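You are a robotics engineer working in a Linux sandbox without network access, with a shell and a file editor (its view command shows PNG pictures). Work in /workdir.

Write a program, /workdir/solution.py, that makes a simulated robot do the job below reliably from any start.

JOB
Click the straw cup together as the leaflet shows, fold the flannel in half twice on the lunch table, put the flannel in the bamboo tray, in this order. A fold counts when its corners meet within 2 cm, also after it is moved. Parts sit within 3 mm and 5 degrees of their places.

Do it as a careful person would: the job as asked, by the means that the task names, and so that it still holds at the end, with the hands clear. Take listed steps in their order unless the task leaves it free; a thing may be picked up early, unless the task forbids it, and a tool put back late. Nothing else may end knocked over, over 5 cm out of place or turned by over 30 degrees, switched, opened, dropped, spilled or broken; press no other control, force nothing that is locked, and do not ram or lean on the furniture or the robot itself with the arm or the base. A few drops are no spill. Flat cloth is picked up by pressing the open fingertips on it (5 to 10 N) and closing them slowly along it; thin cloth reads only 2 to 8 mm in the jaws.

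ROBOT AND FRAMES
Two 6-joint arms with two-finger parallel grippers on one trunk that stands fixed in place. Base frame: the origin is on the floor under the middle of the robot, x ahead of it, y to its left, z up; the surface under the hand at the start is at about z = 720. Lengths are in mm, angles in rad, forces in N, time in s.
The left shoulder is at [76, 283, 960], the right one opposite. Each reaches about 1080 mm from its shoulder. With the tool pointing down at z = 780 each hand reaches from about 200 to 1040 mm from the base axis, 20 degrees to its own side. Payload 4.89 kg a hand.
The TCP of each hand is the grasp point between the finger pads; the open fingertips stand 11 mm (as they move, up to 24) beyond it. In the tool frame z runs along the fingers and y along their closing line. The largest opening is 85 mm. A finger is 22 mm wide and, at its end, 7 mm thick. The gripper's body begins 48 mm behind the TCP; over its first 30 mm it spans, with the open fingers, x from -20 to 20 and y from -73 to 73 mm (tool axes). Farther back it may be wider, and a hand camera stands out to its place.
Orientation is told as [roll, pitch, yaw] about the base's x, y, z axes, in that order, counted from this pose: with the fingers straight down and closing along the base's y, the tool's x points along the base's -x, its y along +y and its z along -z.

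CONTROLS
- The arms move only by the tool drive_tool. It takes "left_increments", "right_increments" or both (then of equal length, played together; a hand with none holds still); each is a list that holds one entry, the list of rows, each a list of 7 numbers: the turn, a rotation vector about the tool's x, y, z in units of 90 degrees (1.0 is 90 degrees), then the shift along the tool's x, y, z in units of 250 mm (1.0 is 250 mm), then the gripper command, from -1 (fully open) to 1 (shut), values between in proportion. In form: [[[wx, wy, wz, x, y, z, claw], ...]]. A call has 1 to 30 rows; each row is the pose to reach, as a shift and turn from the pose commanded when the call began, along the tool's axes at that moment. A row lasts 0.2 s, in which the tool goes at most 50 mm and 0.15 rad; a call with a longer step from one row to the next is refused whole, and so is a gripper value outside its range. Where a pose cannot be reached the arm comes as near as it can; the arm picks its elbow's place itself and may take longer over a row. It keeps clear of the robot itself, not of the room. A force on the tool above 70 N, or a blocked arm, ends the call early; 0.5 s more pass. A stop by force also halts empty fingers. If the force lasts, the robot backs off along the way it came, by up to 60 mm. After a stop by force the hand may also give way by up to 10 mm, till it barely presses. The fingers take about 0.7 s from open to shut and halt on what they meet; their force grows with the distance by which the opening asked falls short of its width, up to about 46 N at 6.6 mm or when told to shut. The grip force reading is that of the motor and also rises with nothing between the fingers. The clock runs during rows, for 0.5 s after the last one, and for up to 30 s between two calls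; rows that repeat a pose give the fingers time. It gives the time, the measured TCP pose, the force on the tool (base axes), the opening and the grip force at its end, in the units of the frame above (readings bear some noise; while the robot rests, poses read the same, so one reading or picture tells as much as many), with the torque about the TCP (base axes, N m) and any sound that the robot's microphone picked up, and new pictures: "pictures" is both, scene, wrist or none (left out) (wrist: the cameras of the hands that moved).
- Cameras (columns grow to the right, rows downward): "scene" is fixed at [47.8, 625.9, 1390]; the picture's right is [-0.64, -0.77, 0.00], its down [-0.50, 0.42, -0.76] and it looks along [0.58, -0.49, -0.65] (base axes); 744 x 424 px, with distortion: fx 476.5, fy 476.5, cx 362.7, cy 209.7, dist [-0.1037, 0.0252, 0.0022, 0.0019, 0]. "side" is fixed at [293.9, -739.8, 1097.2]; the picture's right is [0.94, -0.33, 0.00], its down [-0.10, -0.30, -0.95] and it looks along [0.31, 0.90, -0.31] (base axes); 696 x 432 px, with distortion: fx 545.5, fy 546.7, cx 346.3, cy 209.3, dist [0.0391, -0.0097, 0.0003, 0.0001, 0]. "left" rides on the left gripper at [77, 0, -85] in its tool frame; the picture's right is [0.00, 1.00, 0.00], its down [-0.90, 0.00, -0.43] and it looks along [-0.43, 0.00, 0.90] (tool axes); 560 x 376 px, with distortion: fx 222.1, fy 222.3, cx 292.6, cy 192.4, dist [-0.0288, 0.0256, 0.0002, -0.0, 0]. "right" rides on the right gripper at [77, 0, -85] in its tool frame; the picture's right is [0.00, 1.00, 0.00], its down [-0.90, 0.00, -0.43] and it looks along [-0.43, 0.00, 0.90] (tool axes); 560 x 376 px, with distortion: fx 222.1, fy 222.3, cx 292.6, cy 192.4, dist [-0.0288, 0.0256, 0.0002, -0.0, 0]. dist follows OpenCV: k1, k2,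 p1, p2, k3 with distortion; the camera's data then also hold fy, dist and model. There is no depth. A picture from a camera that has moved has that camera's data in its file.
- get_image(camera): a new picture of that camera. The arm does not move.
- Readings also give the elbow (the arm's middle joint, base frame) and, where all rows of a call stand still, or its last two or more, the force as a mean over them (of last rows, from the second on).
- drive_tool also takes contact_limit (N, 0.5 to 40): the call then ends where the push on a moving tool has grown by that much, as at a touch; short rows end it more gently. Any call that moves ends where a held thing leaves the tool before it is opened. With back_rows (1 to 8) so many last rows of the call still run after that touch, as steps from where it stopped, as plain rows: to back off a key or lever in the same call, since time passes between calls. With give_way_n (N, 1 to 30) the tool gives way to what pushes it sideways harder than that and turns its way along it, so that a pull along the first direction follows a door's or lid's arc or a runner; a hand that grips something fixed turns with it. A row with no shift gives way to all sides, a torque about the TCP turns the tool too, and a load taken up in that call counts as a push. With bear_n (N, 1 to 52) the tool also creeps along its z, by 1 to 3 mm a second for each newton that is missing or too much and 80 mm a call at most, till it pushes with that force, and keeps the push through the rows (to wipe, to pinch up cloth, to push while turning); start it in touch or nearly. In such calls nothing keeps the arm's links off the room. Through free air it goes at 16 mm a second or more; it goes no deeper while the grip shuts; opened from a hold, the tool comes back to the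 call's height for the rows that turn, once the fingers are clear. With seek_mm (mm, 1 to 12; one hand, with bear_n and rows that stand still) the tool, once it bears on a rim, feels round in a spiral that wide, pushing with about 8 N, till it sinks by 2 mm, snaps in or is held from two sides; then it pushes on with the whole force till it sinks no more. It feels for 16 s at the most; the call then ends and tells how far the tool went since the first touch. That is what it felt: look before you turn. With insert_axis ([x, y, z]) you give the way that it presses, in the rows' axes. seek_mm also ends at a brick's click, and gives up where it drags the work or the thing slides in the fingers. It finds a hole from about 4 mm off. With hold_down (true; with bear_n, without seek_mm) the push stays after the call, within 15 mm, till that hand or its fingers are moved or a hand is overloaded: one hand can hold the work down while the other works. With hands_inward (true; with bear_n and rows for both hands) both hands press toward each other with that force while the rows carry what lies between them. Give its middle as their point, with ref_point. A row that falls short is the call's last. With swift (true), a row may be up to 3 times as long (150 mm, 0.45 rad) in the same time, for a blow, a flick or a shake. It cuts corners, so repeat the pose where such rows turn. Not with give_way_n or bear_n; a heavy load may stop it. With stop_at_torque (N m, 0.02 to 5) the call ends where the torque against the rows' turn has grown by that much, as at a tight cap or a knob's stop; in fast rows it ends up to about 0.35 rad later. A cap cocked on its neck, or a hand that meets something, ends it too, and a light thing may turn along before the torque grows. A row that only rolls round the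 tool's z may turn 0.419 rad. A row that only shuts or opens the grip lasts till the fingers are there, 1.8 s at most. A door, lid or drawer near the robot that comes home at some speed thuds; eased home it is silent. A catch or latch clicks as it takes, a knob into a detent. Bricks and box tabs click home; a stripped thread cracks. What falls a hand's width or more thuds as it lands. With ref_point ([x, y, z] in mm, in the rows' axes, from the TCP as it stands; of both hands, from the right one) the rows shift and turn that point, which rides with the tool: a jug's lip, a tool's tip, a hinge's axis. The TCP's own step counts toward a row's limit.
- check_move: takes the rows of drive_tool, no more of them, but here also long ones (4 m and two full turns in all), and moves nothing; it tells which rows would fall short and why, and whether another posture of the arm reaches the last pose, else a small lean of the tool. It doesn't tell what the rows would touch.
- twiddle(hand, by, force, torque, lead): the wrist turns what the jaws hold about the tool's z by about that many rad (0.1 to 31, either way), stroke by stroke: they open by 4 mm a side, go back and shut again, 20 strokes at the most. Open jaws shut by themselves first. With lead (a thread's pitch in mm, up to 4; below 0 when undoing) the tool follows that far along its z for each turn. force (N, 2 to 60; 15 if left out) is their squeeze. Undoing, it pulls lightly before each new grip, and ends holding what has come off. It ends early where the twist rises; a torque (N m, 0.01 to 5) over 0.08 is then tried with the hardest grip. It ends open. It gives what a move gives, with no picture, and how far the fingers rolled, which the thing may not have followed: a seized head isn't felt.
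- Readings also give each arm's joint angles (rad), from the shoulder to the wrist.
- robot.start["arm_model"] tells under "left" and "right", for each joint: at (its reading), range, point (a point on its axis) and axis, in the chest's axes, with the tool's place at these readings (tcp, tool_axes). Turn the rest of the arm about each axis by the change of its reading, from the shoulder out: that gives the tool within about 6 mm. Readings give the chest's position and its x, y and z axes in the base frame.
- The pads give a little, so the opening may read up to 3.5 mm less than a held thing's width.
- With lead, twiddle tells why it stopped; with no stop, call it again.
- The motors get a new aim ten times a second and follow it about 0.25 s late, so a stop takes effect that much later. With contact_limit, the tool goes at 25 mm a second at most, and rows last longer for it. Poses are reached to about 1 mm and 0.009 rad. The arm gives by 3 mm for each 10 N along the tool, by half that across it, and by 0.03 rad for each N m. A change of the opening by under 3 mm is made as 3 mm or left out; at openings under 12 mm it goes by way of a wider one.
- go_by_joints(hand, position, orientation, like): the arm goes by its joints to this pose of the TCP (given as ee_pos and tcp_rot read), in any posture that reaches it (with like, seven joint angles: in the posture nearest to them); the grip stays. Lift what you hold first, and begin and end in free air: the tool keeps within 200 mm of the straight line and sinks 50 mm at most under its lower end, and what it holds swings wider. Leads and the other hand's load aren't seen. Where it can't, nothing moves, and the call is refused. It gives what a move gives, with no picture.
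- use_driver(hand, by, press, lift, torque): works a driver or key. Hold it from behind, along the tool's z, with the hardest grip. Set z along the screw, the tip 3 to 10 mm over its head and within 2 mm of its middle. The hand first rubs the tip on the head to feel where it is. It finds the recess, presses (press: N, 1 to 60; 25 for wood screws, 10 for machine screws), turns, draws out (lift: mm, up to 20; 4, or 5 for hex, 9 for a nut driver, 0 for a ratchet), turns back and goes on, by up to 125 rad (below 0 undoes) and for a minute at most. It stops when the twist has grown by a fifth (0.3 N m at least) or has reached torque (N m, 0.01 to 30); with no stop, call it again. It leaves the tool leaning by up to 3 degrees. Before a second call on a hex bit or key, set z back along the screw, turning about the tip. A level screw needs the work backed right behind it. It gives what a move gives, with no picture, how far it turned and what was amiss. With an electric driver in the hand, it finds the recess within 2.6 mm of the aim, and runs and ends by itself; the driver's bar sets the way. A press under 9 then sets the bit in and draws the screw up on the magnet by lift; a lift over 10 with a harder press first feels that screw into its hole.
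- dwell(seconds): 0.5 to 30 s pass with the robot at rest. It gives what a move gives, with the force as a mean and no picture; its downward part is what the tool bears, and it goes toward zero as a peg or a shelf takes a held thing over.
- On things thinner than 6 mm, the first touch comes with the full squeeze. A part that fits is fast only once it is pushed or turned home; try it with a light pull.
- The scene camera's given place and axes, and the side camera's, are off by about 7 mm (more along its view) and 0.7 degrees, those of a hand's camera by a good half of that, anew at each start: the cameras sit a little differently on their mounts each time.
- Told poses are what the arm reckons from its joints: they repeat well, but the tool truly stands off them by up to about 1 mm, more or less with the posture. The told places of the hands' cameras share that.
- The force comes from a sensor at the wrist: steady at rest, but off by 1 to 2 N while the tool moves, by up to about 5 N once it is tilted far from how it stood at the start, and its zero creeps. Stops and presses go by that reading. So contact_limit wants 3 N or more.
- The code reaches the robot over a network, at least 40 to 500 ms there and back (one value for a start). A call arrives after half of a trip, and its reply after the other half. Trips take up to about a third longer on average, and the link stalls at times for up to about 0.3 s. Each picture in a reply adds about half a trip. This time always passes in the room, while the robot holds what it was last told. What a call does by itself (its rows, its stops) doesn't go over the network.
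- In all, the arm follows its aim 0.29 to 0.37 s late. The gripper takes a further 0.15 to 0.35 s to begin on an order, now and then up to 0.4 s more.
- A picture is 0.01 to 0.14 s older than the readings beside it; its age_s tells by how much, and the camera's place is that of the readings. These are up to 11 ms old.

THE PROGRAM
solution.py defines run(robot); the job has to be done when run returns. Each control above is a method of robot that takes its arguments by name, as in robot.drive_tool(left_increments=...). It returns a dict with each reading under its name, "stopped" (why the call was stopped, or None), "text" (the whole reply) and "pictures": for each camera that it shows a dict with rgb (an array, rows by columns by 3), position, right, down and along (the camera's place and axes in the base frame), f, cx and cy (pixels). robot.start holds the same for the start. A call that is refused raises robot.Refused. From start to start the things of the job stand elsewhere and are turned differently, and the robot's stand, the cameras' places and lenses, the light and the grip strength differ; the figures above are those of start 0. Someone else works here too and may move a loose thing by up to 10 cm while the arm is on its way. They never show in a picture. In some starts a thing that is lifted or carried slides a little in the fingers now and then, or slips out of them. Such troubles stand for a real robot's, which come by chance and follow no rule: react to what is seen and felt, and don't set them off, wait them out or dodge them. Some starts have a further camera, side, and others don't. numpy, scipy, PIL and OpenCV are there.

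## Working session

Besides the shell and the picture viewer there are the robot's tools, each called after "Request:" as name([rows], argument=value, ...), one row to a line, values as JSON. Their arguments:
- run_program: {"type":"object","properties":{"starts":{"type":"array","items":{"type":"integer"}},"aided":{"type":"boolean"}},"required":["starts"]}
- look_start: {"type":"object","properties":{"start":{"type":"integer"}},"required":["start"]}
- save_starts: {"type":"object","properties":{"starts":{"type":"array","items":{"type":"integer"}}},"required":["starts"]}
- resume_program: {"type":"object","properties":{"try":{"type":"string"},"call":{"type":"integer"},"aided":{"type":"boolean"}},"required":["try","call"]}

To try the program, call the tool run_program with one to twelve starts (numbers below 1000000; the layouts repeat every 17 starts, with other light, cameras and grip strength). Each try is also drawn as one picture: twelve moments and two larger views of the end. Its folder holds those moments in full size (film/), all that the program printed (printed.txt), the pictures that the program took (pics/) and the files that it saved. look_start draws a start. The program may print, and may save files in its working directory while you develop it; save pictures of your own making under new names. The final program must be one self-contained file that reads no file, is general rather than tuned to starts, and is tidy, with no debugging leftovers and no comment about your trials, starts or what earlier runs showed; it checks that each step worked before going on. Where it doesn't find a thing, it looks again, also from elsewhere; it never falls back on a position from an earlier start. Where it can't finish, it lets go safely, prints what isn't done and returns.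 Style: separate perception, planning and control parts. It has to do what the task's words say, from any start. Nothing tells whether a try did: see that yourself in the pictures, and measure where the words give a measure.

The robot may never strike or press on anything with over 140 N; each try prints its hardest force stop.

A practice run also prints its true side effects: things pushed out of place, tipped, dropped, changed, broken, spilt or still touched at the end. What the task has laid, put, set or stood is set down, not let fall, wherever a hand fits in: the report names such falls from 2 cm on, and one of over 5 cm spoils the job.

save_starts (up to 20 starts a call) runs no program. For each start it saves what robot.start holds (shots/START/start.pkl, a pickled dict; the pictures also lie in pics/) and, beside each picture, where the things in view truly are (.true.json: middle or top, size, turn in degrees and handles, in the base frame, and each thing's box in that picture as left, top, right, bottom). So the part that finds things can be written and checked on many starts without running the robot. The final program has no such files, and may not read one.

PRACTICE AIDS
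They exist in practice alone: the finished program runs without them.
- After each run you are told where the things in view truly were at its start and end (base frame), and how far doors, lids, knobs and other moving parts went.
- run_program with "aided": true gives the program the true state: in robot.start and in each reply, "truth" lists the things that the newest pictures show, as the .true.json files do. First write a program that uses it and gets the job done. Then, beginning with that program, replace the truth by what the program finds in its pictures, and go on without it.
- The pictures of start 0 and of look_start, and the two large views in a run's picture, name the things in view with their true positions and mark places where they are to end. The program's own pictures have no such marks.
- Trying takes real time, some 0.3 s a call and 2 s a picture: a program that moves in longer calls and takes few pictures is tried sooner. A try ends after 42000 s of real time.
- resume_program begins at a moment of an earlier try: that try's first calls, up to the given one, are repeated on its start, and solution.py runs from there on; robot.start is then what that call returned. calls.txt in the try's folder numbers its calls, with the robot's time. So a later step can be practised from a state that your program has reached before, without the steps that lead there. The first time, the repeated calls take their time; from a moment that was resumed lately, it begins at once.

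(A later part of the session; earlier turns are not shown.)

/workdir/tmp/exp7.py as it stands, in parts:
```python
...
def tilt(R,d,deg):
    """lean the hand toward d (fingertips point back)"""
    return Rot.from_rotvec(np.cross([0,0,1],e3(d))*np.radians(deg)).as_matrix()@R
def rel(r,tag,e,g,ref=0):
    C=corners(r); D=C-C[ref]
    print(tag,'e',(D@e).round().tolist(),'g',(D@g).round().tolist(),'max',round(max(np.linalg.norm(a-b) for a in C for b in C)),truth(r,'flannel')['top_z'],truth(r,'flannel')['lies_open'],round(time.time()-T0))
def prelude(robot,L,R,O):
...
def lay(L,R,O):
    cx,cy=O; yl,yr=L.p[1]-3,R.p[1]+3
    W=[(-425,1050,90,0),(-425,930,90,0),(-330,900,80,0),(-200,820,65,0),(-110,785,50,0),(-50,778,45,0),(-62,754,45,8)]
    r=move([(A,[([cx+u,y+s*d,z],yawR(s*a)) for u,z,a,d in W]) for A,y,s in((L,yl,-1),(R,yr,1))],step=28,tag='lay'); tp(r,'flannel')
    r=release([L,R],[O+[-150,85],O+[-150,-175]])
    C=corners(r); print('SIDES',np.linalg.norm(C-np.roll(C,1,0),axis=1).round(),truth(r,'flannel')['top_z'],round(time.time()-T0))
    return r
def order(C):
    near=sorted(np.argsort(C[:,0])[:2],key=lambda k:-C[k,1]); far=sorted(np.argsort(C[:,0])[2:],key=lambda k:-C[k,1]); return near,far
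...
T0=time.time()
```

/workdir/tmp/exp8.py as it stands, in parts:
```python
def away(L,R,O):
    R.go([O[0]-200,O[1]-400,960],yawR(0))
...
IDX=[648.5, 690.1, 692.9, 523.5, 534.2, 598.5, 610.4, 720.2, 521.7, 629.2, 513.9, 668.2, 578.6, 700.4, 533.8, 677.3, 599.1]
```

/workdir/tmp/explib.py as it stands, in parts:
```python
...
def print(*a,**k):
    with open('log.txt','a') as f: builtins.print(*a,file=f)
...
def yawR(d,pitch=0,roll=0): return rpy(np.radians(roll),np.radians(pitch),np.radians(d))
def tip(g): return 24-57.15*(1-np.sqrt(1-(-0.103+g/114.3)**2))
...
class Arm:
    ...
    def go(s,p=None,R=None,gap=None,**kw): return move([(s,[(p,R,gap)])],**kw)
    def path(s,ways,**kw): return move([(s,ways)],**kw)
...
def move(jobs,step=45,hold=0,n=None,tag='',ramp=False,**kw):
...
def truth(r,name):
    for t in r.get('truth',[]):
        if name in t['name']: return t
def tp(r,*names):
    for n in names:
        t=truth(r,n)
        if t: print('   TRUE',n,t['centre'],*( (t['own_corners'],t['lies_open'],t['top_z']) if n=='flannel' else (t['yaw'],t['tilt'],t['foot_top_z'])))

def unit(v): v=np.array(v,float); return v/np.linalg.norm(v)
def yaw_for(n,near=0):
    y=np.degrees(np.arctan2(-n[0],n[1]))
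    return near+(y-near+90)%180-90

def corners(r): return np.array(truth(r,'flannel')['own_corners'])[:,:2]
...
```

Request:
run_program(starts=[0,1,2,3,4,5,6,7,8,9,10,11], aided=true)

```text
start 0: the program ran to its end; ended at 163 s after 47 calls; force stops 0; side effects: none; picture: runs/008_start0/film.png
truly, at the start (base frame, mm): two-handled cup holder middle [649.0, -45.0, 756.0], turned -11.0 degrees; white cup liner middle [646.0, -169.0, 773.0], turned -93.0 degrees; purple name band middle [639.0, -264.0, 735.0], turned -93.0 degrees; blue straw middle [644.0, -342.0, 790.0], turned -93.0 degrees; yellow cup lid middle [556.0, -168.0, 742.0], turned -93.0 degrees; pink mouthpiece middle [548.0, -252.0, 743.0], turned -93.0 degrees; green straw cover middle [549.0, -322.0, 762.0], turned -93.0 degrees; flannel middle [595.0, 195.0, 738.0], its own corners [[499.0, 207.0, 723.0], [582.0, 133.0, 723.0], [771.0, 226.0, 723.0], [561.0, 301.0, 725.0]], 38% lying open; lunch table top [750.0, 100.0, 720.0], turned 180.0 degrees; cloth tray top [519.0, 421.0, 725.0], turned -70.0 degrees; bamboo tray middle [519.0, 421.0, 729.0], turned -70.0 degrees; cup parts board middle [598.0, -245.0, 742.0], turned -93.0 degrees; straw cup leaflet middle [914.0, 163.0, 853.0], turned -75.0 degrees
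truly, at the end (base frame, mm): two-handled cup holder middle [444.0, -270.0, 756.0], turned -89.0 degrees; white cup liner middle [646.0, -169.0, 773.0], turned -93.0 degrees; purple name band middle [639.0, -264.0, 735.0], turned -93.0 degrees; blue straw middle [644.0, -342.0, 790.0], turned -93.0 degrees; yellow cup lid middle [556.0, -168.0, 742.0], turned -93.0 degrees; pink mouthpiece middle [548.0, -252.0, 743.0], turned -93.0 degrees; green straw cover middle [549.0, -322.0, 762.0], turned -93.0 degrees; flannel middle [510.0, 459.0, 741.0], its own corners [[493.0, 375.0, 728.0], [488.0, 369.0, 744.0], [494.0, 357.0, 740.0], [505.0, 370.0, 735.0]], 26% lying open; lunch table top [750.0, 100.0, 720.0], turned 180.0 degrees; cloth tray top [519.0, 421.0, 725.0], turned -70.0 degrees; bamboo tray middle [519.0, 421.0, 729.0], turned -70.0 degrees; cup parts board middle [598.0, -245.0, 742.0], turned -93.0 degrees

start 1: the program ran to its end; ended at 77 s after 24 calls; force stops 0; side effects: none; picture: runs/008_start1/film.png
truly, at the start (base frame, mm): two-handled cup holder middle [673.0, -20.0, 756.0], turned 111.0 degrees; white cup liner middle [690.0, -167.0, 773.0], turned -90.0 degrees; purple name band middle [687.0, -263.0, 735.0], turned -90.0 degrees; blue straw middle [695.0, -340.0, 790.0], turned -90.0 degrees; yellow cup lid middle [600.0, -170.0, 742.0], turned -90.0 degrees; pink mouthpiece middle [595.0, -255.0, 743.0], turned -90.0 degrees; green straw cover middle [600.0, -325.0, 762.0], turned -90.0 degrees; flannel middle [645.0, 195.0, 738.0], its own corners [[549.0, 207.0, 723.0], [632.0, 133.0, 723.0], [821.0, 226.0, 723.0], [611.0, 301.0, 725.0]], 38% lying open; lunch table top [800.0, 100.0, 720.0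], turned 180.0 degrees; cloth tray top [665.0, 436.0, 725.0], turned -86.0 degrees; bamboo tray middle [665.0, 436.0, 729.0], turned -86.0 degrees; cup parts board middle [645.0, -245.0, 742.0], turned -90.0 degrees
truly, at the end (base frame, mm): two-handled cup holder middle [702.0, -22.0, 756.0], turned 150.0 degrees; white cup liner middle [690.0, -167.0, 773.0], turned -90.0 degrees; purple name band middle [687.0, -263.0, 735.0], turned -90.0 degrees; blue straw middle [695.0, -340.0, 790.0], turned -90.0 degrees; yellow cup lid middle [600.0, -170.0, 742.0], turned -90.0 degrees; pink mouthpiece middle [595.0, -255.0, 743.0], turned -90.0 degrees; green straw cover middle [600.0, -325.0, 762.0], turned -90.0 degrees; flannel middle [621.0, -77.0, 734.0], its own corners [[466.0, 16.0, 724.0], [498.0, -148.0, 727.0], [762.0, -72.0, 731.0], [633.0, -82.0, 723.0]], 35% lying open; lunch table top [800.0, 100.0, 720.0], turned 180.0 degrees; cloth tray top [665.0, 436.0, 725.0], turned -86.0 degrees; cup parts board middle [645.0, -245.0, 742.0], turned -90.0 degrees; bamboo tray middle [665.0, 436.0, 729.0], turned -86.0 degrees; straw cup leaflet middle [968.0, 19.0, 853.0], turned -102.0 degrees

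start 2: the program ran to its end; ended at 153 s after 47 calls; force stops 0; side effects: none; picture: runs/008_start2/film.png
truly, at the start (base frame, mm): two-handled cup holder middle [623.0, -55.0, 756.0], turned -2.0 degrees; white cup liner middle [590.0, -217.0, 773.0], turned -90.0 degrees; purple name band middle [587.0, -313.0, 735.0], turned -90.0 degrees; blue straw middle [595.0, -390.0, 790.0], turned -90.0 degrees; yellow cup lid middle [500.0, -220.0, 742.0], turned -90.0 degrees; pink mouthpiece middle [495.0, -305.0, 743.0], turned -90.0 degrees; green straw cover middle [500.0, -375.0, 762.0], turned -90.0 degrees; flannel middle [545.0, 143.0, 740.0], its own corners [[450.0, 157.0, 723.0], [532.0, 83.0, 723.0], [719.0, 177.0, 723.0], [507.0, 241.0, 757.0]], 35% lying open; lunch table top [700.0, 50.0, 720.0], turned -180.0 degrees; cloth tray top [563.0, 322.0, 725.0], turned -93.0 degrees; straw cup leaflet middle [868.0, 147.0, 853.0], turned -104.0 degrees; bamboo tray middle [563.0, 322.0, 729.0], turned -93.0 degrees; cup parts board middle [545.0, -295.0, 742.0], turned -90.0 degrees
truly, at the end (base frame, mm): two-handled cup holder middle [395.0, -321.0, 756.0], turned -89.0 degrees; white cup liner middle [590.0, -217.0, 773.0], turned -90.0 degrees; purple name band middle [587.0, -313.0, 735.0], turned -90.0 degrees; blue straw middle [595.0, -390.0, 790.0], turned -90.0 degrees; yellow cup lid middle [500.0, -220.0, 742.0], turned -90.0 degrees; pink mouthpiece middle [495.0, -305.0, 743.0], turned -90.0 degrees; green straw cover middle [500.0, -375.0, 762.0], turned -90.0 degrees; flannel middle [566.0, 358.0, 740.0], its own corners [[488.0, 284.0, 729.0], [500.0, 317.0, 748.0], [486.0, 304.0, 742.0], [487.0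, 305.0, 736.0]], 25% lying open; lunch table top [700.0, 50.0, 720.0], turned -180.0 degrees; cloth tray top [563.0, 322.0, 725.0], turned -93.0 degrees; bamboo tray middle [563.0, 322.0, 729.0], turned -93.0 degrees; cup parts board middle [545.0, -295.0, 742.0], turned -90.0 degrees; straw cup leaflet middle [868.0, 147.0, 853.0], turned -104.0 degrees

start 3: the program ran to its end; ended at 140 s after 47 calls; force stops 0; side effects: none; picture: runs/008_start3/film.png
truly, at the start (base frame, mm): two-handled cup holder middle [764.0, -62.0, 756.0], turned -139.0 degrees; white cup liner middle [761.0, -222.0, 773.0], turned -95.0 degrees; purple name band middle [750.0, -317.0, 735.0], turned -95.0 degrees; blue straw middle [752.0, -395.0, 790.0], turned -95.0 degrees; yellow cup lid middle [671.0, -218.0, 742.0], turned -95.0 degrees; pink mouthpiece middle [659.0, -302.0, 743.0], turned -95.0 degrees; green straw cover middle [658.0, -372.0, 762.0], turned -95.0 degrees; flannel middle [695.0, 145.0, 738.0], its own corners [[599.0, 157.0, 723.0], [682.0, 83.0, 723.0], [871.0, 176.0, 723.0], [661.0, 251.0, 725.0]], 38% lying open; lunch table top [850.0, 50.0, 720.0], turned 180.0 degrees; cloth tray top [612.0, 354.0, 725.0], turned -65.0 degrees; cup parts board middle [710.0, -296.0, 742.0], turned -95.0 degrees; bamboo tray middle [612.0, 354.0, 729.0], turned -65.0 degrees
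truly, at the end (base frame, mm): two-handled cup holder middle [545.0, -320.0, 756.0], turned -90.0 degrees; white cup liner middle [761.0, -222.0, 773.0], turned -95.0 degrees; purple name band middle [750.0, -317.0, 735.0], turned -95.0 degrees; blue straw middle [752.0, -395.0, 790.0], turned -95.0 degrees; yellow cup lid middle [671.0, -218.0, 742.0], turned -95.0 degrees; pink mouthpiece middle [659.0, -302.0, 743.0], turned -95.0 degrees; green straw cover middle [658.0, -372.0, 762.0], turned -95.0 degrees; flannel middle [588.0, 394.0, 741.0], its own corners [[544.0, 329.0, 728.0], [561.0, 305.0, 741.0], [570.0, 290.0, 733.0], [559.0, 298.0, 728.0]], 28% lying open; lunch table top [850.0, 50.0, 720.0], turned 180.0 degrees; cloth tray top [612.0, 354.0, 725.0], turned -65.0 degrees; bamboo tray middle [612.0, 354.0, 729.0], turned -65.0 degrees; cup parts board middle [710.0, -296.0, 742.0], turned -95.0 degrees

start 4: the program ran to its end; ended at 164 s after 50 calls; force stops 0; side effects: none; picture: runs/008_start4/film.png
truly, at the start (base frame, mm): two-handled cup holder middle [733.0, -114.0, 756.0], turned 162.0 degrees; white cup liner middle [740.0, -267.0, 773.0], turned -90.0 degrees; purple name band middle [737.0, -363.0, 735.0], turned -90.0 degrees; blue straw middle [745.0, -440.0, 790.0], turned -90.0 degrees; yellow cup lid middle [650.0, -270.0, 742.0], turned -90.0 degrees; pink mouthpiece middle [586.0, -273.0, 728.0], turned -20.0 degrees; green straw cover middle [650.0, -425.0, 762.0], turned -90.0 degrees; flannel middle [695.0, 95.0, 738.0], its own corners [[599.0, 107.0, 723.0], [682.0, 33.0, 723.0], [871.0, 127.0, 723.0], [661.0, 202.0, 725.0]], 38% lying open; lunch table top [850.0, 0.0, 720.0],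 turned -180.0 degrees; cloth tray top [611.0, 342.0, 725.0], turned -60.0 degrees; cup parts board middle [695.0, -345.0, 742.0], turned -90.0 degrees; bamboo tray middle [611.0, 342.0, 729.0], turned -60.0 degrees
truly, at the end (base frame, mm): two-handled cup holder middle [545.0, -370.0, 756.0], turned 90.0 degrees; white cup liner middle [740.0, -267.0, 773.0], turned -90.0 degrees; purple name band middle [737.0, -363.0, 735.0], turned -90.0 degrees; blue straw middle [745.0, -440.0, 790.0], turned -90.0 degrees; yellow cup lid middle [650.0, -270.0, 742.0], turned -90.0 degrees; pink mouthpiece middle [586.0, -273.0, 728.0], turned -20.0 degrees; green straw cover middle [650.0, -425.0, 762.0], turned -90.0 degrees; flannel middle [623.0, 312.0, 740.0], its own corners [[520.0, 337.0, 728.0], [606.0, 215.0, 757.0], [680.0, 176.0, 723.0], [642.0, 216.0, 726.0]], 37% lying open; lunch table top [850.0, 0.0, 720.0], turned -180.0 degrees; cloth tray top [611.0, 342.0, 725.0], turned -60.0 degrees; bamboo tray middle [611.0, 342.0, 729.0], turned -60.0 degrees; cup parts board middle [695.0, -345.0, 742.0], turned -90.0 degrees

start 5: the program ran to its end; ended at 133 s after 47 calls; force stops 0; side effects: none; picture: runs/008_start5/film.png
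truly, at the start (base frame, mm): two-handled cup holder middle [703.0, -32.0, 756.0], turned 85.0 degrees; white cup liner middle [746.0, -168.0, 773.0], turned -94.0 degrees; purple name band middle [736.0, -263.0, 735.0], turned -94.0 degrees; blue straw middle [739.0, -341.0, 790.0], turned -94.0 degrees; yellow cup lid middle [656.0, -165.0, 742.0], turned -94.0 degrees; pink mouthpiece middle [645.0, -249.0, 743.0], turned -94.0 degrees; green straw cover middle [645.0, -319.0, 762.0], turned -94.0 degrees; flannel middle [696.0, 194.0, 739.0], its own corners [[600.0, 207.0, 723.0], [682.0, 133.0, 723.0], [871.0, 224.0, 723.0], [663.0, 288.0, 757.0]], 36% lying open; lunch table top [850.0, 100.0, 720.0], turned 180.0 degrees; cloth tray top [705.0, 381.0, 725.0], turned -86.0 degrees; bamboo tray middle [705.0, 381.0, 729.0], turned -86.0 degrees; cup parts board middle [696.0, -243.0, 742.0], turned -94.0 degrees
truly, at the end (base frame, mm): two-handled cup holder middle [545.0, -271.0, 756.0], turned 89.0 degrees; white cup liner middle [746.0, -168.0, 773.0], turned -94.0 degrees; purple name band middle [736.0, -263.0, 735.0], turned -94.0 degrees; blue straw middle [739.0, -341.0, 790.0], turned -94.0 degrees; yellow cup lid middle [656.0, -165.0, 742.0], turned -94.0 degrees; pink mouthpiece middle [645.0, -249.0, 743.0], turned -94.0 degrees; green straw cover middle [645.0, -319.0, 762.0], turned -94.0 degrees; flannel middle [698.0, 426.0, 741.0], its own corners [[627.0, 360.0, 728.0], [630.0, 366.0, 745.0], [637.0, 343.0, 740.0], [640.0, 357.0, 733.0]], 27% lying open; lunch table top [850.0, 100.0, 720.0], turned 180.0 degrees; cloth tray top [705.0, 381.0, 725.0], turned -86.0 degrees; bamboo tray middle [705.0, 381.0, 729.0], turned -86.0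 degrees; cup parts board middle [696.0, -243.0, 742.0], turned -94.0 degrees; straw cup leaflet middle [1005.0, 68.0, 853.0], turned -102.0 degrees

start 6: the program ran to its end; ended at 142 s after 47 calls; force stops 0; side effects: none; picture: runs/008_start6/film.png
truly, at the start (base frame, mm): two-handled cup holder middle [713.0, -18.0, 756.0], turned 83.0 degrees; white cup liner middle [745.0, -167.0, 773.0], turned -84.0 degrees; purple name band middle [751.0, -263.0, 735.0], turned -84.0 degrees; blue straw middle [767.0, -339.0, 790.0], turned -84.0 degrees; yellow cup lid middle [656.0, -179.0, 742.0], turned -84.0 degrees; pink mouthpiece middle [577.0, -191.0, 728.0], turned -60.0 degrees; green straw cover middle [671.0, -333.0, 762.0], turned -84.0 degrees; flannel middle [695.0, 195.0, 738.0], its own corners [[599.0, 207.0, 723.0], [682.0, 133.0, 723.0], [871.0, 226.0, 723.0], [665.0, 300.0, 724.0]], 37% lying open; lunch table top [850.0, 100.0, 720.0], turned -180.0 degrees; cloth tray top [651.0, 407.0, 725.0], turned -83.0 degrees; bamboo tray middle [651.0, 407.0, 729.0], turned -83.0 degrees; cup parts board middle [708.0, -249.0, 742.0], turned -84.0 degrees
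truly, at the end (base frame, mm): two-handled cup holder middle [544.0, -271.0, 756.0], turned 90.0 degrees; white cup liner middle [745.0, -167.0, 773.0], turned -84.0 degrees; purple name band middle [751.0, -263.0, 735.0], turned -84.0 degrees; blue straw middle [767.0, -339.0, 790.0], turned -84.0 degrees; yellow cup lid middle [656.0, -179.0, 742.0], turned -84.0 degrees; pink mouthpiece middle [577.0, -191.0, 728.0], turned -60.0 degrees; green straw cover middle [671.0, -333.0, 762.0], turned -84.0 degrees; flannel middle [647.0, 438.0, 741.0], its own corners [[578.0, 409.0, 728.0], [612.0, 366.0, 738.0], [595.0, 327.0, 728.0], [577.0, 371.0, 729.0]], 32% lying open; lunch table top [850.0, 100.0, 720.0], turned -180.0 degrees; cloth tray top [651.0, 407.0, 725.0], turned -83.0 degrees; bamboo tray middle [651.0, 407.0, 729.0], turned -83.0 degrees; cup parts board middle [708.0, -249.0, 742.0], turned -84.0 degrees

start 7: the program ran to its end; ended at 170 s after 49 calls; force stops 0; side effects: none; picture: runs/008_start7/film.png
truly, at the start (base frame, mm): two-handled cup holder middle [690.0, -163.0, 756.0], turned 174.0 degrees; white cup liner middle [690.0, -317.0, 773.0], turned -90.0 degrees; purple name band middle [731.0, -418.0, 734.0], turned -90.0 degrees; blue straw middle [695.0, -490.0, 790.0], turned -90.0 degrees; yellow cup lid middle [600.0, -320.0, 742.0], turned -90.0 degrees; pink mouthpiece middle [755.0, -325.0, 728.0], turned -67.0 degrees; green straw cover middle [600.0, -475.0, 762.0], turned -90.0 degrees; flannel middle [646.0, 38.0, 741.0], its own corners [[523.0, 43.0, 729.0], [632.0, -13.0, 723.0], [795.0, 11.0, 724.0], [627.0, 156.0, 728.0]], 34% lying open; lunch table top [800.0, -50.0, 720.0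], turned 180.0 degrees; cloth tray top [647.0, 211.0, 725.0], turned -79.0 degrees; bamboo tray middle [647.0, 211.0, 729.0], turned -79.0 degrees; cup parts board middle [645.0, -395.0, 742.0], turned -90.0 degrees
truly, at the end (base frame, mm): two-handled cup holder middle [495.0, -420.0, 756.0], turned 90.0 degrees; white cup liner middle [690.0, -317.0, 773.0], turned -90.0 degrees; purple name band middle [731.0, -418.0, 734.0], turned -90.0 degrees; blue straw middle [695.0, -490.0, 790.0], turned -90.0 degrees; yellow cup lid middle [600.0, -320.0, 742.0], turned -90.0 degrees; pink mouthpiece middle [755.0, -325.0, 728.0], turned -67.0 degrees; green straw cover middle [600.0, -475.0, 762.0], turned -90.0 degrees; flannel middle [669.0, 183.0, 744.0], its own corners [[552.0, 227.0, 728.0], [629.0, 89.0, 751.0], [694.0, 49.0, 724.0], [684.0, 86.0, 723.0]], 36% lying open; lunch table top [800.0, -50.0, 720.0], turned 180.0 degrees; cloth tray top [647.0, 211.0, 725.0], turned -79.0 degrees; bamboo tray middle [647.0, 211.0, 729.0], turned -79.0 degrees; cup parts board middle [645.0, -395.0, 742.0], turned -90.0 degrees

start 8: the program ran to its end; ended at 145 s after 47 calls; force stops 0; side effects: none; picture: runs/008_start8/film.png
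truly, at the start (base frame, mm): two-handled cup holder middle [749.0, 29.0, 756.0], turned -30.0 degrees; white cup liner middle [738.0, -119.0, 773.0], turned -91.0 degrees; purple name band middle [734.0, -215.0, 735.0], turned -91.0 degrees; blue straw middle [742.0, -292.0, 790.0], turned -91.0 degrees; yellow cup lid middle [648.0, -121.0, 742.0], turned -91.0 degrees; pink mouthpiece middle [642.0, -206.0, 743.0], turned -91.0 degrees; green straw cover middle [647.0, -276.0, 762.0], turned -91.0 degrees; flannel middle [696.0, 244.0, 739.0], its own corners [[599.0, 256.0, 723.0], [682.0, 183.0, 723.0], [871.0, 275.0, 723.0], [661.0, 351.0, 725.0]], 38% lying open; lunch table top [850.0, 150.0, 720.0], turned 180.0 degrees; cloth tray top [711.0, 452.0, 725.0], turned -101.0 degrees; cup parts board middle [693.0, -196.0, 742.0], turned -91.0 degrees; bamboo tray middle [711.0, 452.0, 729.0], turned -101.0 degrees
truly, at the end (base frame, mm): two-handled cup holder middle [546.0, -220.0, 756.0], turned -90.0 degrees; white cup liner middle [738.0, -119.0, 773.0], turned -91.0 degrees; purple name band middle [734.0, -215.0, 735.0], turned -91.0 degrees; blue straw middle [742.0, -292.0, 790.0], turned -91.0 degrees; yellow cup lid middle [648.0, -121.0, 742.0], turned -91.0 degrees; pink mouthpiece middle [642.0, -206.0, 743.0], turned -91.0 degrees; green straw cover middle [647.0, -276.0, 762.0], turned -91.0 degrees; flannel middle [715.0, 481.0, 739.0], its own corners [[635.0, 452.0, 728.0], [648.0, 430.0, 744.0], [626.0, 401.0, 728.0], [630.0, 451.0, 734.0]], 30% lying open; lunch table top [850.0, 150.0, 720.0], turned 180.0 degrees; cloth tray top [711.0, 452.0, 725.0], turned -101.0 degrees; bamboo tray middle [711.0, 452.0, 729.0], turned -101.0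 degrees; cup parts board middle [693.0, -196.0, 742.0], turned -91.0 degrees; straw cup leaflet middle [1020.0, 261.0, 853.0], turned -108.0 degrees

start 9: the program ran to its end; ended at 147 s after 48 calls; force stops 0; side effects: none; picture: runs/008_start9/film.png
truly, at the start (base frame, mm): two-handled cup holder middle [707.0, -201.0, 756.0], turned -3.0 degrees; white cup liner middle [687.0, -318.0, 773.0], turned -92.0 degrees; purple name band middle [681.0, -414.0, 735.0], turned -92.0 degrees; blue straw middle [686.0, -491.0, 790.0], turned -92.0 degrees; yellow cup lid middle [597.0, -318.0, 742.0], turned -92.0 degrees; pink mouthpiece middle [589.0, -402.0, 743.0], turned -92.0 degrees; green straw cover middle [592.0, -472.0, 762.0], turned -92.0 degrees; flannel middle [645.0, 45.0, 738.0], its own corners [[549.0, 57.0, 723.0], [632.0, -17.0, 723.0], [821.0, 77.0, 723.0], [611.0, 152.0, 725.0]], 38% lying open; lunch table top [800.0, -50.0, 720.0], turned -180.0 degrees; cloth tray top [546.0, 285.0, 725.0], turned -93.0 degrees; cup parts board middle [640.0, -394.0, 742.0], turned -92.0 degrees; bamboo tray middle [546.0, 285.0, 729.0], turned -93.0 degrees; straw cup leaflet middle [978.0, 37.0, 853.0], turned -90.0 degrees
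truly, at the end (base frame, mm): two-handled cup holder middle [494.0, -420.0, 756.0], turned -90.0 degrees; white cup liner middle [687.0, -318.0, 773.0], turned -92.0 degrees; purple name band middle [681.0, -414.0, 735.0], turned -92.0 degrees; blue straw middle [686.0, -491.0, 790.0], turned -92.0 degrees; yellow cup lid middle [597.0, -318.0, 742.0], turned -92.0 degrees; pink mouthpiece middle [589.0, -402.0, 743.0], turned -92.0 degrees; green straw cover middle [592.0, -472.0, 762.0], turned -92.0 degrees; flannel middle [543.0, 315.0, 739.0], its own corners [[484.0, 247.0, 729.0], [471.0, 263.0, 748.0], [470.0, 238.0, 740.0], [469.0, 255.0, 731.0]], 27% lying open; lunch table top [800.0, -50.0, 720.0], turned -180.0 degrees; cloth tray top [546.0, 285.0, 725.0], turned -93.0 degrees; bamboo tray middle [546.0, 285.0, 729.0], turned -93.0 degrees; cup parts board middle [640.0, -394.0, 742.0], turned -92.0 degrees

start 10: the program ran to its end; ended at 175 s after 49 calls; force stops 0; side effects: none; picture: runs/008_start10/film.png
truly, at the start (base frame, mm): two-handled cup holder middle [752.0, -77.0, 756.0], turned -5.0 degrees; white cup liner middle [800.0, -220.0, 769.0], turned 107.0 degrees; purple name band middle [737.0, -313.0, 735.0], turned -90.0 degrees; blue straw middle [745.0, -390.0, 790.0], turned -90.0 degrees; yellow cup lid middle [650.0, -220.0, 742.0], turned -90.0 degrees; pink mouthpiece middle [645.0, -305.0, 743.0], turned -90.0 degrees; green straw cover middle [650.0, -375.0, 762.0], turned -90.0 degrees; flannel middle [695.0, 145.0, 739.0], its own corners [[599.0, 156.0, 723.0], [682.0, 83.0, 723.0], [870.0, 173.0, 723.0], [658.0, 243.0, 744.0]], 37% lying open; lunch table top [850.0, 50.0, 720.0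], turned 180.0 degrees; cloth tray top [637.0, 355.0, 725.0], turned -103.0 degrees; cup parts board middle [695.0, -295.0, 742.0], turned -90.0 degrees; bamboo tray middle [637.0, 355.0, 729.0], turned -103.0 degrees
truly, at the end (base frame, mm): two-handled cup holder middle [545.0, -320.0, 756.0], turned -87.0 degrees; white cup liner middle [800.0, -220.0, 769.0], turned 107.0 degrees; purple name band middle [737.0, -313.0, 735.0], turned -90.0 degrees; blue straw middle [745.0, -390.0, 790.0], turned -90.0 degrees; yellow cup lid middle [650.0, -220.0, 742.0], turned -90.0 degrees; pink mouthpiece middle [645.0, -305.0, 743.0], turned -90.0 degrees; green straw cover middle [650.0, -375.0, 762.0], turned -90.0 degrees; flannel middle [633.0, 386.0, 738.0], its own corners [[555.0, 328.0, 728.0], [551.0, 349.0, 746.0], [557.0, 326.0, 741.0], [554.0, 328.0, 734.0]], 26% lying open; lunch table top [850.0, 50.0, 720.0], turned 180.0 degrees; cloth tray top [637.0, 355.0, 725.0], turned -103.0 degrees; bamboo tray middle [637.0, 355.0, 729.0], turned -103.0 degrees; cup parts board middle [695.0, -295.0, 742.0], turned -90.0 degrees

start 11: the program ran to its end; ended at 142 s after 48 calls; force stops 0; side effects: none; picture: runs/008_start11/film.png
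truly, at the start (base frame, mm): two-handled cup holder middle [714.0, -121.0, 756.0], turned 93.0 degrees; white cup liner middle [740.0, -267.0, 773.0], turned -90.0 degrees; purple name band middle [737.0, -363.0, 735.0], turned -90.0 degrees; blue straw middle [745.0, -440.0, 790.0], turned -90.0 degrees; yellow cup lid middle [650.0, -270.0, 742.0], turned -90.0 degrees; pink mouthpiece middle [645.0, -355.0, 743.0], turned -90.0 degrees; green straw cover middle [650.0, -425.0, 762.0], turned -90.0 degrees; flannel middle [695.0, 95.0, 738.0], its own corners [[599.0, 107.0, 723.0], [682.0, 33.0, 723.0], [871.0, 127.0, 723.0], [661.0, 202.0, 725.0]], 38% lying open; lunch table top [850.0, 0.0, 720.0], turned -180.0 degrees; cloth tray top [718.0, 350.0, 725.0], turned -112.0 degrees; bamboo tray middle [718.0, 350.0, 729.0], turned -112.0 degrees; cup parts board middle [695.0, -345.0, 742.0], turned -90.0 degrees
truly, at the end (base frame, mm): two-handled cup holder middle [545.0, -370.0, 756.0], turned 90.0 degrees; white cup liner middle [740.0, -267.0, 773.0], turned -90.0 degrees; purple name band middle [737.0, -363.0, 735.0], turned -90.0 degrees; blue straw middle [745.0, -440.0, 790.0], turned -90.0 degrees; yellow cup lid middle [650.0, -270.0, 742.0], turned -90.0 degrees; pink mouthpiece middle [645.0, -355.0, 743.0], turned -90.0 degrees; green straw cover middle [650.0, -425.0, 762.0], turned -90.0 degrees; flannel middle [718.0, 373.0, 739.0], its own corners [[629.0, 345.0, 728.0], [640.0, 362.0, 748.0], [623.0, 333.0, 730.0], [622.0, 355.0, 731.0]], 28% lying open; lunch table top [850.0, 0.0, 720.0], turned -180.0 degrees; cloth tray top [718.0, 350.0, 725.0], turned -112.0 degrees; bamboo tray middle [718.0, 350.0, 729.0], turned -112.0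 degrees; cup parts board middle [695.0, -345.0, 742.0], turned -90.0 degrees
```

```bash
cd /workdir; for s in 0 1 2 3 4 5 6 7 8 9 10 11; do echo == $s $(grep PINCH runs/008_start$s/log.txt | sed 's/.*\(\[.*\]\) \[.*/\1/' | tr '\n' ' '); grep -E 'SIDES|FOLD|TRAY|   at' runs/008_start$s/log.txt | cut -c1-200 | sed 's/\.0\b//g'; done
```

```text
== 0 [3.9] [4.5] [3.9, 3.9] [10.5] [10.5]
SIDES [285. 292. 278. 285.] 735 734
FOLD1 4 25 70 [(18, -18), (-15, -20)] 758 0.51 1075
FOLD2 goff 70 delta 4 e [0, -18, -26, -19] g [0, -16, -14, 3] max 30 762 0.27 1377
TRAY din 60 goff 0 roll 0 e [0, -4, -17, -9] g [0, -7, -5, 10] max 18 776 0.26 1657
   at [39.  5.] [0. 0.]
== 1 [7.3] [5.9]
SIDES [194. 167. 275. 129.] 771 889
== 2 [5.6] [6.0] [4.4, 11.6] [11.2] [11.6]
SIDES [291. 292. 284. 286.] 731 707
FOLD1 4 25 70 [(21, -10), (7, -12)] 741 0.53 957
FOLD2 goff 45 delta 4 e [0, -15, -26, -18] g [0, 15, 3, 1] max 26 754 0.26 1189
TRAY din 60 goff 0 roll 0 e [0, 34, 20, 21] g [0, 10, -3, -2] max 35 773 0.25 1431
   at [36.  1.] [0. 0.]
== 3 [4.1] [4.8] [4.4, 6.0] [8.0] [16.0]
SIDES [285. 291. 285. 283.] 733 646
FOLD1 4 40 70 [(31, -22), (-11, -24)] 741 0.53 913
FOLD2 goff 70 delta 4 e [0, -21, -39, -26] g [0, 4, 3, -3] max 39 753 0.29 1106
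TRAY din 60 goff -20 roll 8 e [0, -29, -46, -34] g [0, 5, 7, 0] max 47 772 0.28 1354
   at [46. -5.] [0. 0.]
== 4 [5.3] [4.9] [4.2, 8.7] [9.9, 12.2] [5.3]
SIDES [289. 292. 283. 284.] 731 679
FOLD1 4 25 70 [(13, -14), (2, -16)] 740 0.52 960
FOLD2 goff 0 delta 4 e [0, -79, -96, -8] g [0, 1, 3, -4] max 96 787 0.2 1254
TRAY din 60 goff -20 roll 8 e [0, -149, -219, -166] g [0, 13, 58, 45] max 227 767 0.37 1473
   at [-32.  -5.] [0. 0.]
== 5 [5.6] [4.3] [4.0, 4.7] [8.7] [9.9]
SIDES [288. 291. 282. 285.] 732 627
FOLD1 4 40 70 [(12, -18), (-13, -17)] 740 0.53 885
FOLD2 goff 45 delta 4 e [0, -22, -37, -20] g [0, 7, 6, 8] max 37 758 0.28 1104
TRAY din 60 goff -20 roll 8 e [0, 6, -18, -4] g [0, 3, 9, 13] max 24 777 0.27 1334
   at [45. -4.] [0. 0.]
== 6 [4.0] [4.3] [4.0, 4.0] [7.9] [9.7]
SIDES [287. 291. 284. 283.] 732 620
FOLD1 4 25 70 [(24, -4), (28, -5)] 763 0.53 926
FOLD2 goff 70 delta 4 e [0, -47, -86, -35] g [0, 19, -4, -16] max 86 761 0.32 1160
TRAY din 45 goff 0 roll 8 e [0, -47, -83, -38] g [0, 29, 7, -6] max 84 776 0.32 1397
   at [31. -0.] [0. 0.]
== 7 [2.3] [6.1] [4.2, 6.8] [9.5, 9.9] [4.2]
SIDES [292. 294. 295. 278.] 728 705
FOLD1 4 40 70 [(15, -22), (-18, -19)] 741 0.52 1069
FOLD2 goff 0 delta 4 e [0, -67, -82, -4] g [0, -13, -3, 5] max 82 787 0.18 1390
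TRAY din 45 goff 0 roll 8 e [0, -150, -202, -164] g [0, 49, 105, 103] max 228 768 0.36 1618
   at [-32.  16.] [0. 0.]
== 8 [4.2] [4.9] [5.7, 6.8] [8.0] [9.9]
SIDES [287. 291. 270. 287.] 743 665
FOLD1 4 25 70 [(16, -6), (20, -14)] 744 0.52 992
FOLD2 goff 45 delta 4 e [0, -33, -64, -16] g [0, 19, -4, -4] max 64 758 0.31 1189
TRAY din 45 goff 0 roll 8 e [0, -19, -52, -2] g [0, 17, 1, -5] max 52 768 0.3 1387
   at [29. -2.] [0. 0.]
== 9 [3.9] [4.8] [4.4, 4.8] [9.2] [8.7]
SIDES [286. 292. 282. 284.] 732 662
FOLD1 4 40 70 [(19, -20), (-9, -23)] 756 0.51 938
FOLD2 goff 70 delta 4 e [0, -1, -25, -4] g [0, -19, -17, -19] max 30 757 0.27 1180
TRAY din 45 goff -20 roll 0 e [0, 15, -10, 7] g [0, -14, -14, -15] max 25 763 0.27 1404
   at [30. -5.] [0. 0.]
== 10 [6.1] [6.1] [4.1, 6.1] [9.3, 8.4] [8.4]
SIDES [286. 291. 280. 288.] 732 747
FOLD1 4 25 70 [(19, -17), (-11, -19)] 765 0.5 1099
FOLD2 goff 0 delta 4 e [0, -3, -22, -17] g [0, -10, 9, 5] max 26 776 0.27 1471
TRAY din 45 goff -20 roll 0 e [0, 20, -1, -0] g [0, -9, 2, -1] max 24 763 0.26 1692
   at [ 29. -11.] [0. 0.]
== 11 [5.6] [6.0] [4.1, 4.3] [8.0] [8.4]
SIDES [289. 293. 284. 285.] 732 656
FOLD1 4 40 70 [(32, -21), (-10, -23)] 741 0.53 906
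FOLD2 goff 45 delta 4 e [0, -14, -45, -19] g [0, -6, 2, -9] max 45 755 0.29 1128
TRAY din 45 goff -20 roll 0 e [0, 20, -13, 7] g [0, 4, -1, -10] max 34 768 0.28 1320
   at [21. -9.] [0. 0.]
```

```bash
cd /workdir; cat > tmp/logtool.py <<'E'
import re,ast,numpy as np
def parse(d):
    """list of (tag, hands{l:(p,gap,grip)}, corners or None, top)"""
    out=[];cur=None
    for l in open(d+'/log.txt'):
        m=re.match(r'(\S*) ([lr]) (\[.*?\]) > (\[.*?\]) (\[.*?\]) F (\[.*?\]) g (\S+) (\S+)',l)
        if m:
            h=(np.array(ast.literal_eval(m[4])),float(m[7]),float(m[8]),ast.literal_eval(m[6]))
            if cur and cur['tag']==m[1] and cur['C'] is None: cur[m[2]]=h
            else: cur={'tag':m[1],m[2]:h,'C':None}; out.append(cur)
        m=re.match(r'\s+TRUE flannel (\[.*?\]) (\[\[.*?\]\]) (\S+) (\S+)',l)
        if m: cur['C']=np.array(ast.literal_eval(m[2])); cur['top']=float(m[4]); cur['m']=np.array(ast.literal_eval(m[1]))
    return out
E
python - <<'E'
import sys; sys.path.insert(0,'tmp')
from logtool import *
np.set_printoptions(linewidth=200,suppress=True)
for s in [3,5,7,9,11,0,2,4,6,8,10]:
    L=parse(f'runs/008_start{s}'); i=[k for k,x in enumerate(L) if x['tag']=='hang'][0]
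    flat=[x for x in L[:i] if x['tag']=='release'][-1]['C']; lift=L[i-1]; hang=L[i]; fold=L[i+1]; rel=L[i+2]
    e=flat[0,:2]-flat[1,:2]; e/=np.linalg.norm(e); g=np.array([e[1],-e[0]])
    B=np.array([g,e]).T
    print(s,'diag',np.linalg.norm(flat[0]-flat[2]).round(),np.linalg.norm(flat[1]-flat[3]).round(),'flat',((flat[:,:2]-flat[0,:2])@B).round().astype(int).tolist(),'gaps',lift['l'][1:3],lift['r'][1:3])
    print('    lift moved',((lift['C']-flat)[:,:2]@B).round().astype(int).tolist(),'hang z',hang['C'][:,2].astype(int),'e',((hang['C'][:,:2]-hang['l'][0][:2])@e).round(),'g',((hang['C'][:,:2]-hang['l'][0][:2])@g).round())
    print('    laid',((fold['C'][:,:2]-fold['l'][0][:2])@B).round().astype(int).tolist())
E
```

```text
3 diag 413.0 397.0 flat [[0, 0], [0, -291], [285, -299], [285, -15]] gaps (4.4, 39.0) (6.0, 28.3)
    lift moved [[57, 5], [41, 3], [-51, -13], [-20, -4]] hang z [774 767 767 736] e [  46. -241. -266.   23.] g [ 18. -16.   4.  27.]
    laid [[-96, 52], [-112, -239], [-103, -263], [-129, 31]]
5 diag 413.0 397.0 flat [[0, 0], [0, -291], [282, -302], [287, -18]] gaps (4.0, 45.0) (4.7, 44.7)
    lift moved [[44, -1], [38, -3], [-53, -17], [-13, -11]] hang z [762 771 769 728] e [  44. -244. -268.   21.] g [  1. -42. -16.  11.]
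    laid [[-109, 47], [-115, -246], [-103, -263], [-122, 30]]
7 diag 419.0 400.0 flat [[0, 0], [0, -294], [295, -297], [291, -19]] gaps (4.2, 39.6) (6.8, 15.6)
    lift moved [[45, -3], [48, -1], [-56, -18], [-14, -10]] hang z [762 764 768 728] e [  44. -242. -265.   20.] g [-16. -13.   2.  -9.]
    laid [[-111, 48], [-108, -246], [-90, -266], [-127, 26]]
9 diag 412.0 397.0 flat [[0, 0], [0, -292], [282, -301], [286, -16]] gaps (4.4, 39.0) (4.8, 39.0)
    lift moved [[45, 0], [42, -2], [-51, -18], [-14, -11]] hang z [772 765 768 734] e [  45. -243. -270.   20.] g [ 16. -19.  -7.  23.]
    laid [[-105, 47], [-111, -245], [-104, -268], [-127, 27]]
11 diag 412.0 402.0 flat [[0, 0], [0, -293], [284, -298], [289, -14]] gaps (4.1, 44.0) (4.3, 44.3)
    lift moved [[46, 2], [39, 1], [-53, -20], [-12, -13]] hang z [767 764 768 727] e [  46. -247. -270.   20.] g [-12. -20.  -7.   8.]
    laid [[-103, 46], [-112, -246], [-103, -268], [-135, 26]]
0 diag 409.0 396.0 flat [[0, 0], [0, -292], [277, -301], [285, -16]] gaps (3.9, 45.6) (3.9, 46.0)
    lift moved [[46, 8], [20, 7], [-33, -9], [-16, 0]] hang z [767 750 752 730] e [  35. -255. -277.   12.] g [ 14. -12.  -2.  23.]
    laid [[-105, 41], [-132, -253], [-118, -272], [-125, 23]]
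2 diag 414.0 402.0 flat [[0, 0], [0, -292], [284, -301], [291, -15]] gaps (4.4, 25.8) (11.6, 32.5)
    lift moved [[45, 1], [40, 1], [-36, -9], [-16, -2]] hang z [764 763 750 729] e [  32. -261. -275.   16.] g [ -1. -17.   6.   9.]
    laid [[-105, 36], [-115, -258], [-123, -270], [-128, 26]]
4 diag 412.0 400.0 flat [[0, 0], [0, -292], [282, -299], [289, -16]] gaps (4.2, 45.9) (8.7, 31.5)
    lift moved [[44, 1], [42, 0], [-34, -12], [-15, -4]] hang z [766 765 756 730] e [  34. -259. -278.   12.] g [-12. -21. -14.   8.]
    laid [[-109, 36], [-114, -257], [-116, -273], [-122, 22]]
6 diag 412.0 397.0 flat [[0, 0], [0, -291], [284, -298], [286, -16]] gaps (4.0, 43.9) (4.0, 44.2)
    lift moved [[44, -1], [43, -2], [-16, -2], [-17, 5]] hang z [764 764 730 730] e [  30. -262. -268.   22.] g [ -5. -11.  -3.  -3.]
    laid [[-103, 30], [-104, -264], [-132, -269], [-129, 26]]
8 diag 406.0 397.0 flat [[0, 0], [0, -291], [270, -303], [287, -17]] gaps (5.7, 6.0) (6.8, 15.0)
    lift moved [[41, -8], [56, -6], [-31, -10], [-14, -5]] hang z [763 773 751 727] e [  23. -253. -276.   12.] g [ -3. -18.   0.   8.]
    laid [[-112, 27], [-101, -259], [-123, -273], [-129, 22]]
10 diag 412.0 398.0 flat [[0, 0], [0, -291], [279, -302], [286, -15]] gaps (4.1, 47.7) (6.1, 5.4)
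    lift moved [[45, 8], [18, 6], [-34, -9], [-15, -5]] hang z [765 747 748 728] e [  35. -254. -275.   14.] g [-10. -33.  -1.  -3.]
    laid [[-107, 39], [-133, -254], [-123, -274], [-127, 22]]
```

```bash
cd /workdir; cat > tmp/exp9.py <<'E'
PV={0:dict(force=9,rows=4,lag=0),1:dict(force=15,rows=8,lag=1),2:dict(bear=8,rows=10),3:dict(force=25,rows=6,lag=1),4:dict(force=8,rows=10,lag=1.3)}
def tcp(c,R,g,z): return np.r_[c[:2],z]-R[:,2]*tip(g)
def grab(J,op,top,force=15,rows=8,lag=1,bear=0,lift=775,high=True,pics='wrist'):
    """J: (arm, middle xy, R)"""
    move([(a,([([*a.p[:2],max(a.p[2],810)],None,op),([*c,830],R)] if high else [([*a.p[:2],max(a.p[2],top+30)],R,op)])+[(tcp(c,R,op,top+6),)]) for a,c,R in J],tag='above',**({'pictures':pics} if high else {}))
    for a,c,R in J: a.go(tcp(c,R,op,714),step=4,contact_limit=3.5,tag='touch')
    zt=[(a.m+R[:,2]*tip(op))[2] for a,c,R in J]
    gs=list(np.linspace(op,14,rows+1))[1:]+[0,0]
    if bear:
        r=move([(a,[(None,None,op)]*3+[(None,None,g) for g in gs]) for a,c,R in J],hold=1,tag='close',bear_n=bear)
    else:
        gz=np.interp(np.arange(len(gs))-lag,np.arange(-1,len(gs)),[op]+gs)
        r=move([(a,[(tcp(c,R,op,z0-.3*force+.5),None,op),(tcp(c,R,op,z0-.3*force),None,op)]+[(tcp(c,R,h,z0-.3*force+0.05*i),None,g) for i,(g,h) in enumerate(zip(gs,gz))]) for (a,c,R),z0 in zip(J,zt)],hold=1,tag='close')
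    r=move([(a,[([*c,lift],)]) for a,c,R in J],step=15,pictures=pics,tag='lift'); tp(r,'flannel')
    return r,zt
def ungrab(J,op,zt):
    gs=[14,14]+list(np.linspace(14,op,7))[1:]+[op]; gz=[6,10]+gs[1:-1]
    r=move([(a,[(tcp(c,R,6,z0+4),None,0),(tcp(c,R,6,z0),None,0)]+[(tcp(c,R,h,z0-2.5+.05*i),None,g) for i,(g,h) in enumerate(zip(gs,gz))]+[(tcp(c,R,op,z0-2),),(tcp(c,R,op,z0-1.5),),(tcp(c,R,op,z0+25),)]) for (a,c,R),z0 in zip(J,zt)],step=15,tag='ungrab'); tp(r,'flannel')
    return r
def drape(arms,end,d,th,zend,tag,op=36):
    """hang, then lay down trailing behind the hands, whose middle ends at end"""
    mid=np.mean([A.p[:2] for A in arms],0); W=[(-175,900,0),(-168,870,0),(-120,838,.15),(-60,zend+25,.6),(-20,zend+6,.95),(0,zend,1)]
    def way(A,s,z,k,R0_):
        Rk=tilt(R0_,d,th*k); return (np.r_[end+off[A]+d*s,z-24]-Rk[:,2]*24,Rk)
    off={A:A.p[:2]-mid for A in arms}; Rs={A:A.R for A in arms}
    r=move([(A,[way(A,*W[0],Rs[A])]) for A in arms],step=25,pictures='both',tag='hang'); tp(r,'flannel'); print('HANG',np.array(truth(r,'flannel')['own_corners'])[:,2])
    r=move([(A,[way(A,*w,Rs[A]) for w in W[1:]]) for A in arms],step=25,pictures='both',tag=tag); tp(r,'flannel')
    return move([(A,[(None,None,op),(A.p+[0,0,1],),(A.p+[0,0,2],),(A.p+[0,0,3],),(A.p-A.R[:,2]*45+[0,0,5],),(A.p-A.R[:,2]*45+[0,0,70],Rs[A])]) for A in arms],tag='release')
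def fold1C(r,L,R,O,trials,th,inset=36,op=76):
    for i,v in enumerate(trials):
        C=corners(r); near,far=order(C)
        f=unit(C[near].mean(0)-C[far].mean(0)); e=unit(C[near[0]]-C[near[1]]); g=np.array([e[1],-e[0]])
        J=[(A,C[a]+unit(C[b]-C[a])*(np.linalg.norm(C[b]-C[a])+292)/4-sg*e*inset,yawR(yaw_for(g,-90*sg))) for A,a,b,sg in zip((L,R),near,far,(1,-1))]
        r,zt=grab(J,op,727,high=i==0,**PV[v])
        print('TRY1',v,((corners(r)-C)@g).round(),[r[h+'_finger_gap'] for h in('left','right')],np.round(zt,1))
        if i<len(trials)-1: r=ungrab(J,op,zt); print('   BACK',((corners(r)-C)@g).round(),truth(r,'flannel')['top_z'])
    drape([L,R],O+[-290,-45],-g,th,766 if th<20 else 775,'fold1')
    r=move([(A,[([*(O+p),930],yawR(0,15),85)]) for A,p in((L,[-170,85]),(R,[-170,-175]))],pictures='both'); tp(r,'flannel')
    C=corners(r); print('FOLD1',th,[(round(float((C[a]-C[b])@g)),round(float((C[a]-C[b])@e))) for a,b in zip(far,near)],truth(r,'flannel')['top_z'],truth(r,'flannel')['lies_open'],round(time.time()-T0))
    return r
def fold2C(r,L,R,O,trials,th,op=78):
    away(L,R,O)
    for i,(v,goff) in enumerate(trials):
        C=corners(r); ids=sorted(range(4),key=lambda k:-C[k,1]); e=unit(C[3]-C[2]); g=np.array([e[1],-e[0]]); y=yaw_for(e,0)
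        a=(C[2]+C[3])/2-g*goff; J=[(L,a,yawR(y))]
        r,zt=grab(J,op,738,high=i==0,**PV[v],lift=780)
        print('TRY2',v,goff,((corners(r)-C)@e).round(),r['left_finger_gap'],np.round(zt,1))
        if i<len(trials)-1: r=ungrab(J,op,zt); print('   BACK',((corners(r)-C)@e).round(),truth(r,'flannel')['top_z'])
    drape([L],a+e*60,e,th,800,'fold2',45)
    r=L.go([*a,930],yawR(y,10),85,pictures='both'); tp(r,'flannel')
    rel(r,f'FOLD2 goff {goff} th {th}',e,g)
    return r,e
def carryC(robot,r,L,e,mode,dist):
    C=corners(r); m=np.array(truth(r,'flannel')['centre'][:2]); n=unit(m-C.mean(0))
    T=truth(r,'bamboo') or truth(L.go(L.p+[0,150,30],pictures='both'),'bamboo'); tc=np.array(T['centre'][:2])
    if mode=='closed': h=n; a=m+n*(92-dist)
    else: h=-n; a=C.mean(0)+n*dist
    rel(r,'BEFORE',h,np.array([h[1],-h[0]]))
    ang=lambda v:np.degrees(np.arctan2(v[1],v[0]))
    y=ang(h) if mode!='closed' else ang(h)-180
    r,zt=grab([(L,a,yawR(y))],84,765 if mode=='closed' else 750,force=10,rows=6,lag=1,lift=785)
    print('CARRY',mode,dist,r['left_finger_gap'],zt)
    ds=[np.array([np.cos(t),np.sin(t)]) for t in np.radians(T['yaw']+45+90*np.arange(4))]
    d=max(ds,key=lambda d:d@(np.array([-.3,1]) if mode=='closed' else np.array([1,1])))
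    y2=y+(ang(d)-ang(h)+180)%360-180; p1=tc+d*(95-dist)
    if mode=='closed':
        p0=L.p[:2]; D=np.linalg.norm(p1-p0); ways=[]; tail=p0-h*80
        for s in np.linspace(0,1,13)[1:]:
            P=(1-s)**3*p0+3*(1-s)**2*s*(p0+h*20)+3*(1-s)*s*s*(p1-d*D/2)+s**3*p1
            t=unit(P-tail); tail=P-t*80
            ways.append(([*P,795],yawR(ang(t)-180)))
    else:
        ways=[([*(a+h*30),860],),([*(a+h*30),950],),([*(p1-d*200),950],yawR(y2)),([*(p1-d*190),900],),([*(p1-d*120),840],),([*(p1-d*50),795],)]
    r=L.path(ways+[([*p1,765],)],step=25,pictures='both',tag='tray'); tp(r,'flannel')
    r=L.path([(None,None,70),(L.p+[0,0,1],),(L.p+[0,0,2],),(L.p+[0,0,3],),(L.p+[0,0,4],),(L.p+[0,0,60],),([*tc,930],yawR(0,10),85)],pictures='both',tag='release'); tp(r,'flannel')
    rel(r,f'TRAY  ',d,np.array([d[1],-d[0]])); print('   at',((np.array(truth(r,'flannel')['centre'][:2])-tc)@np.array([d,[d[1],-d[0]]]).T).round(),np.array(truth(r,'bamboo')['centre'][:2])-tc)
E
cat tmp/explib.py tmp/exp7.py tmp/exp8.py tmp/exp9.py > solution.py; cat >> solution.py <<'E'
def run(robot):
    k=int(np.argmin(np.abs(np.array(IDX)-robot.start['left_ee_pos'][0])))
    k=[0,2,3,4,5,6,7,8,9,10,11,13].index(k)
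    L=Arm(robot,'left');R=Arm(robot,'right')
    O=np.array(truth(robot.start,'lunch table')['top'][:2])
    if not prelude(robot,L,R,O): return
    r=lay(L,R,O)
    if truth(r,'flannel')['lies_open']<0.9: return
    r=fold1C(r,L,R,O,[[0,2,1],[4,1,3],[2,3,1],[3,4,1]][k%4],45)
    r,e=fold2C(r,L,R,O,[[(3,55),(2,36),(1,55)],[(1,36),(4,55),(3,73)],[(2,73),(1,73),(3,36)]][k%3],75)
    carryC(robot,r,L,e,['closed','stack'][(k//2)%2],[35,48][k//6])
E
python -c "import ast;ast.parse(open('solution.py').read())"
```

```text
(no output)
```

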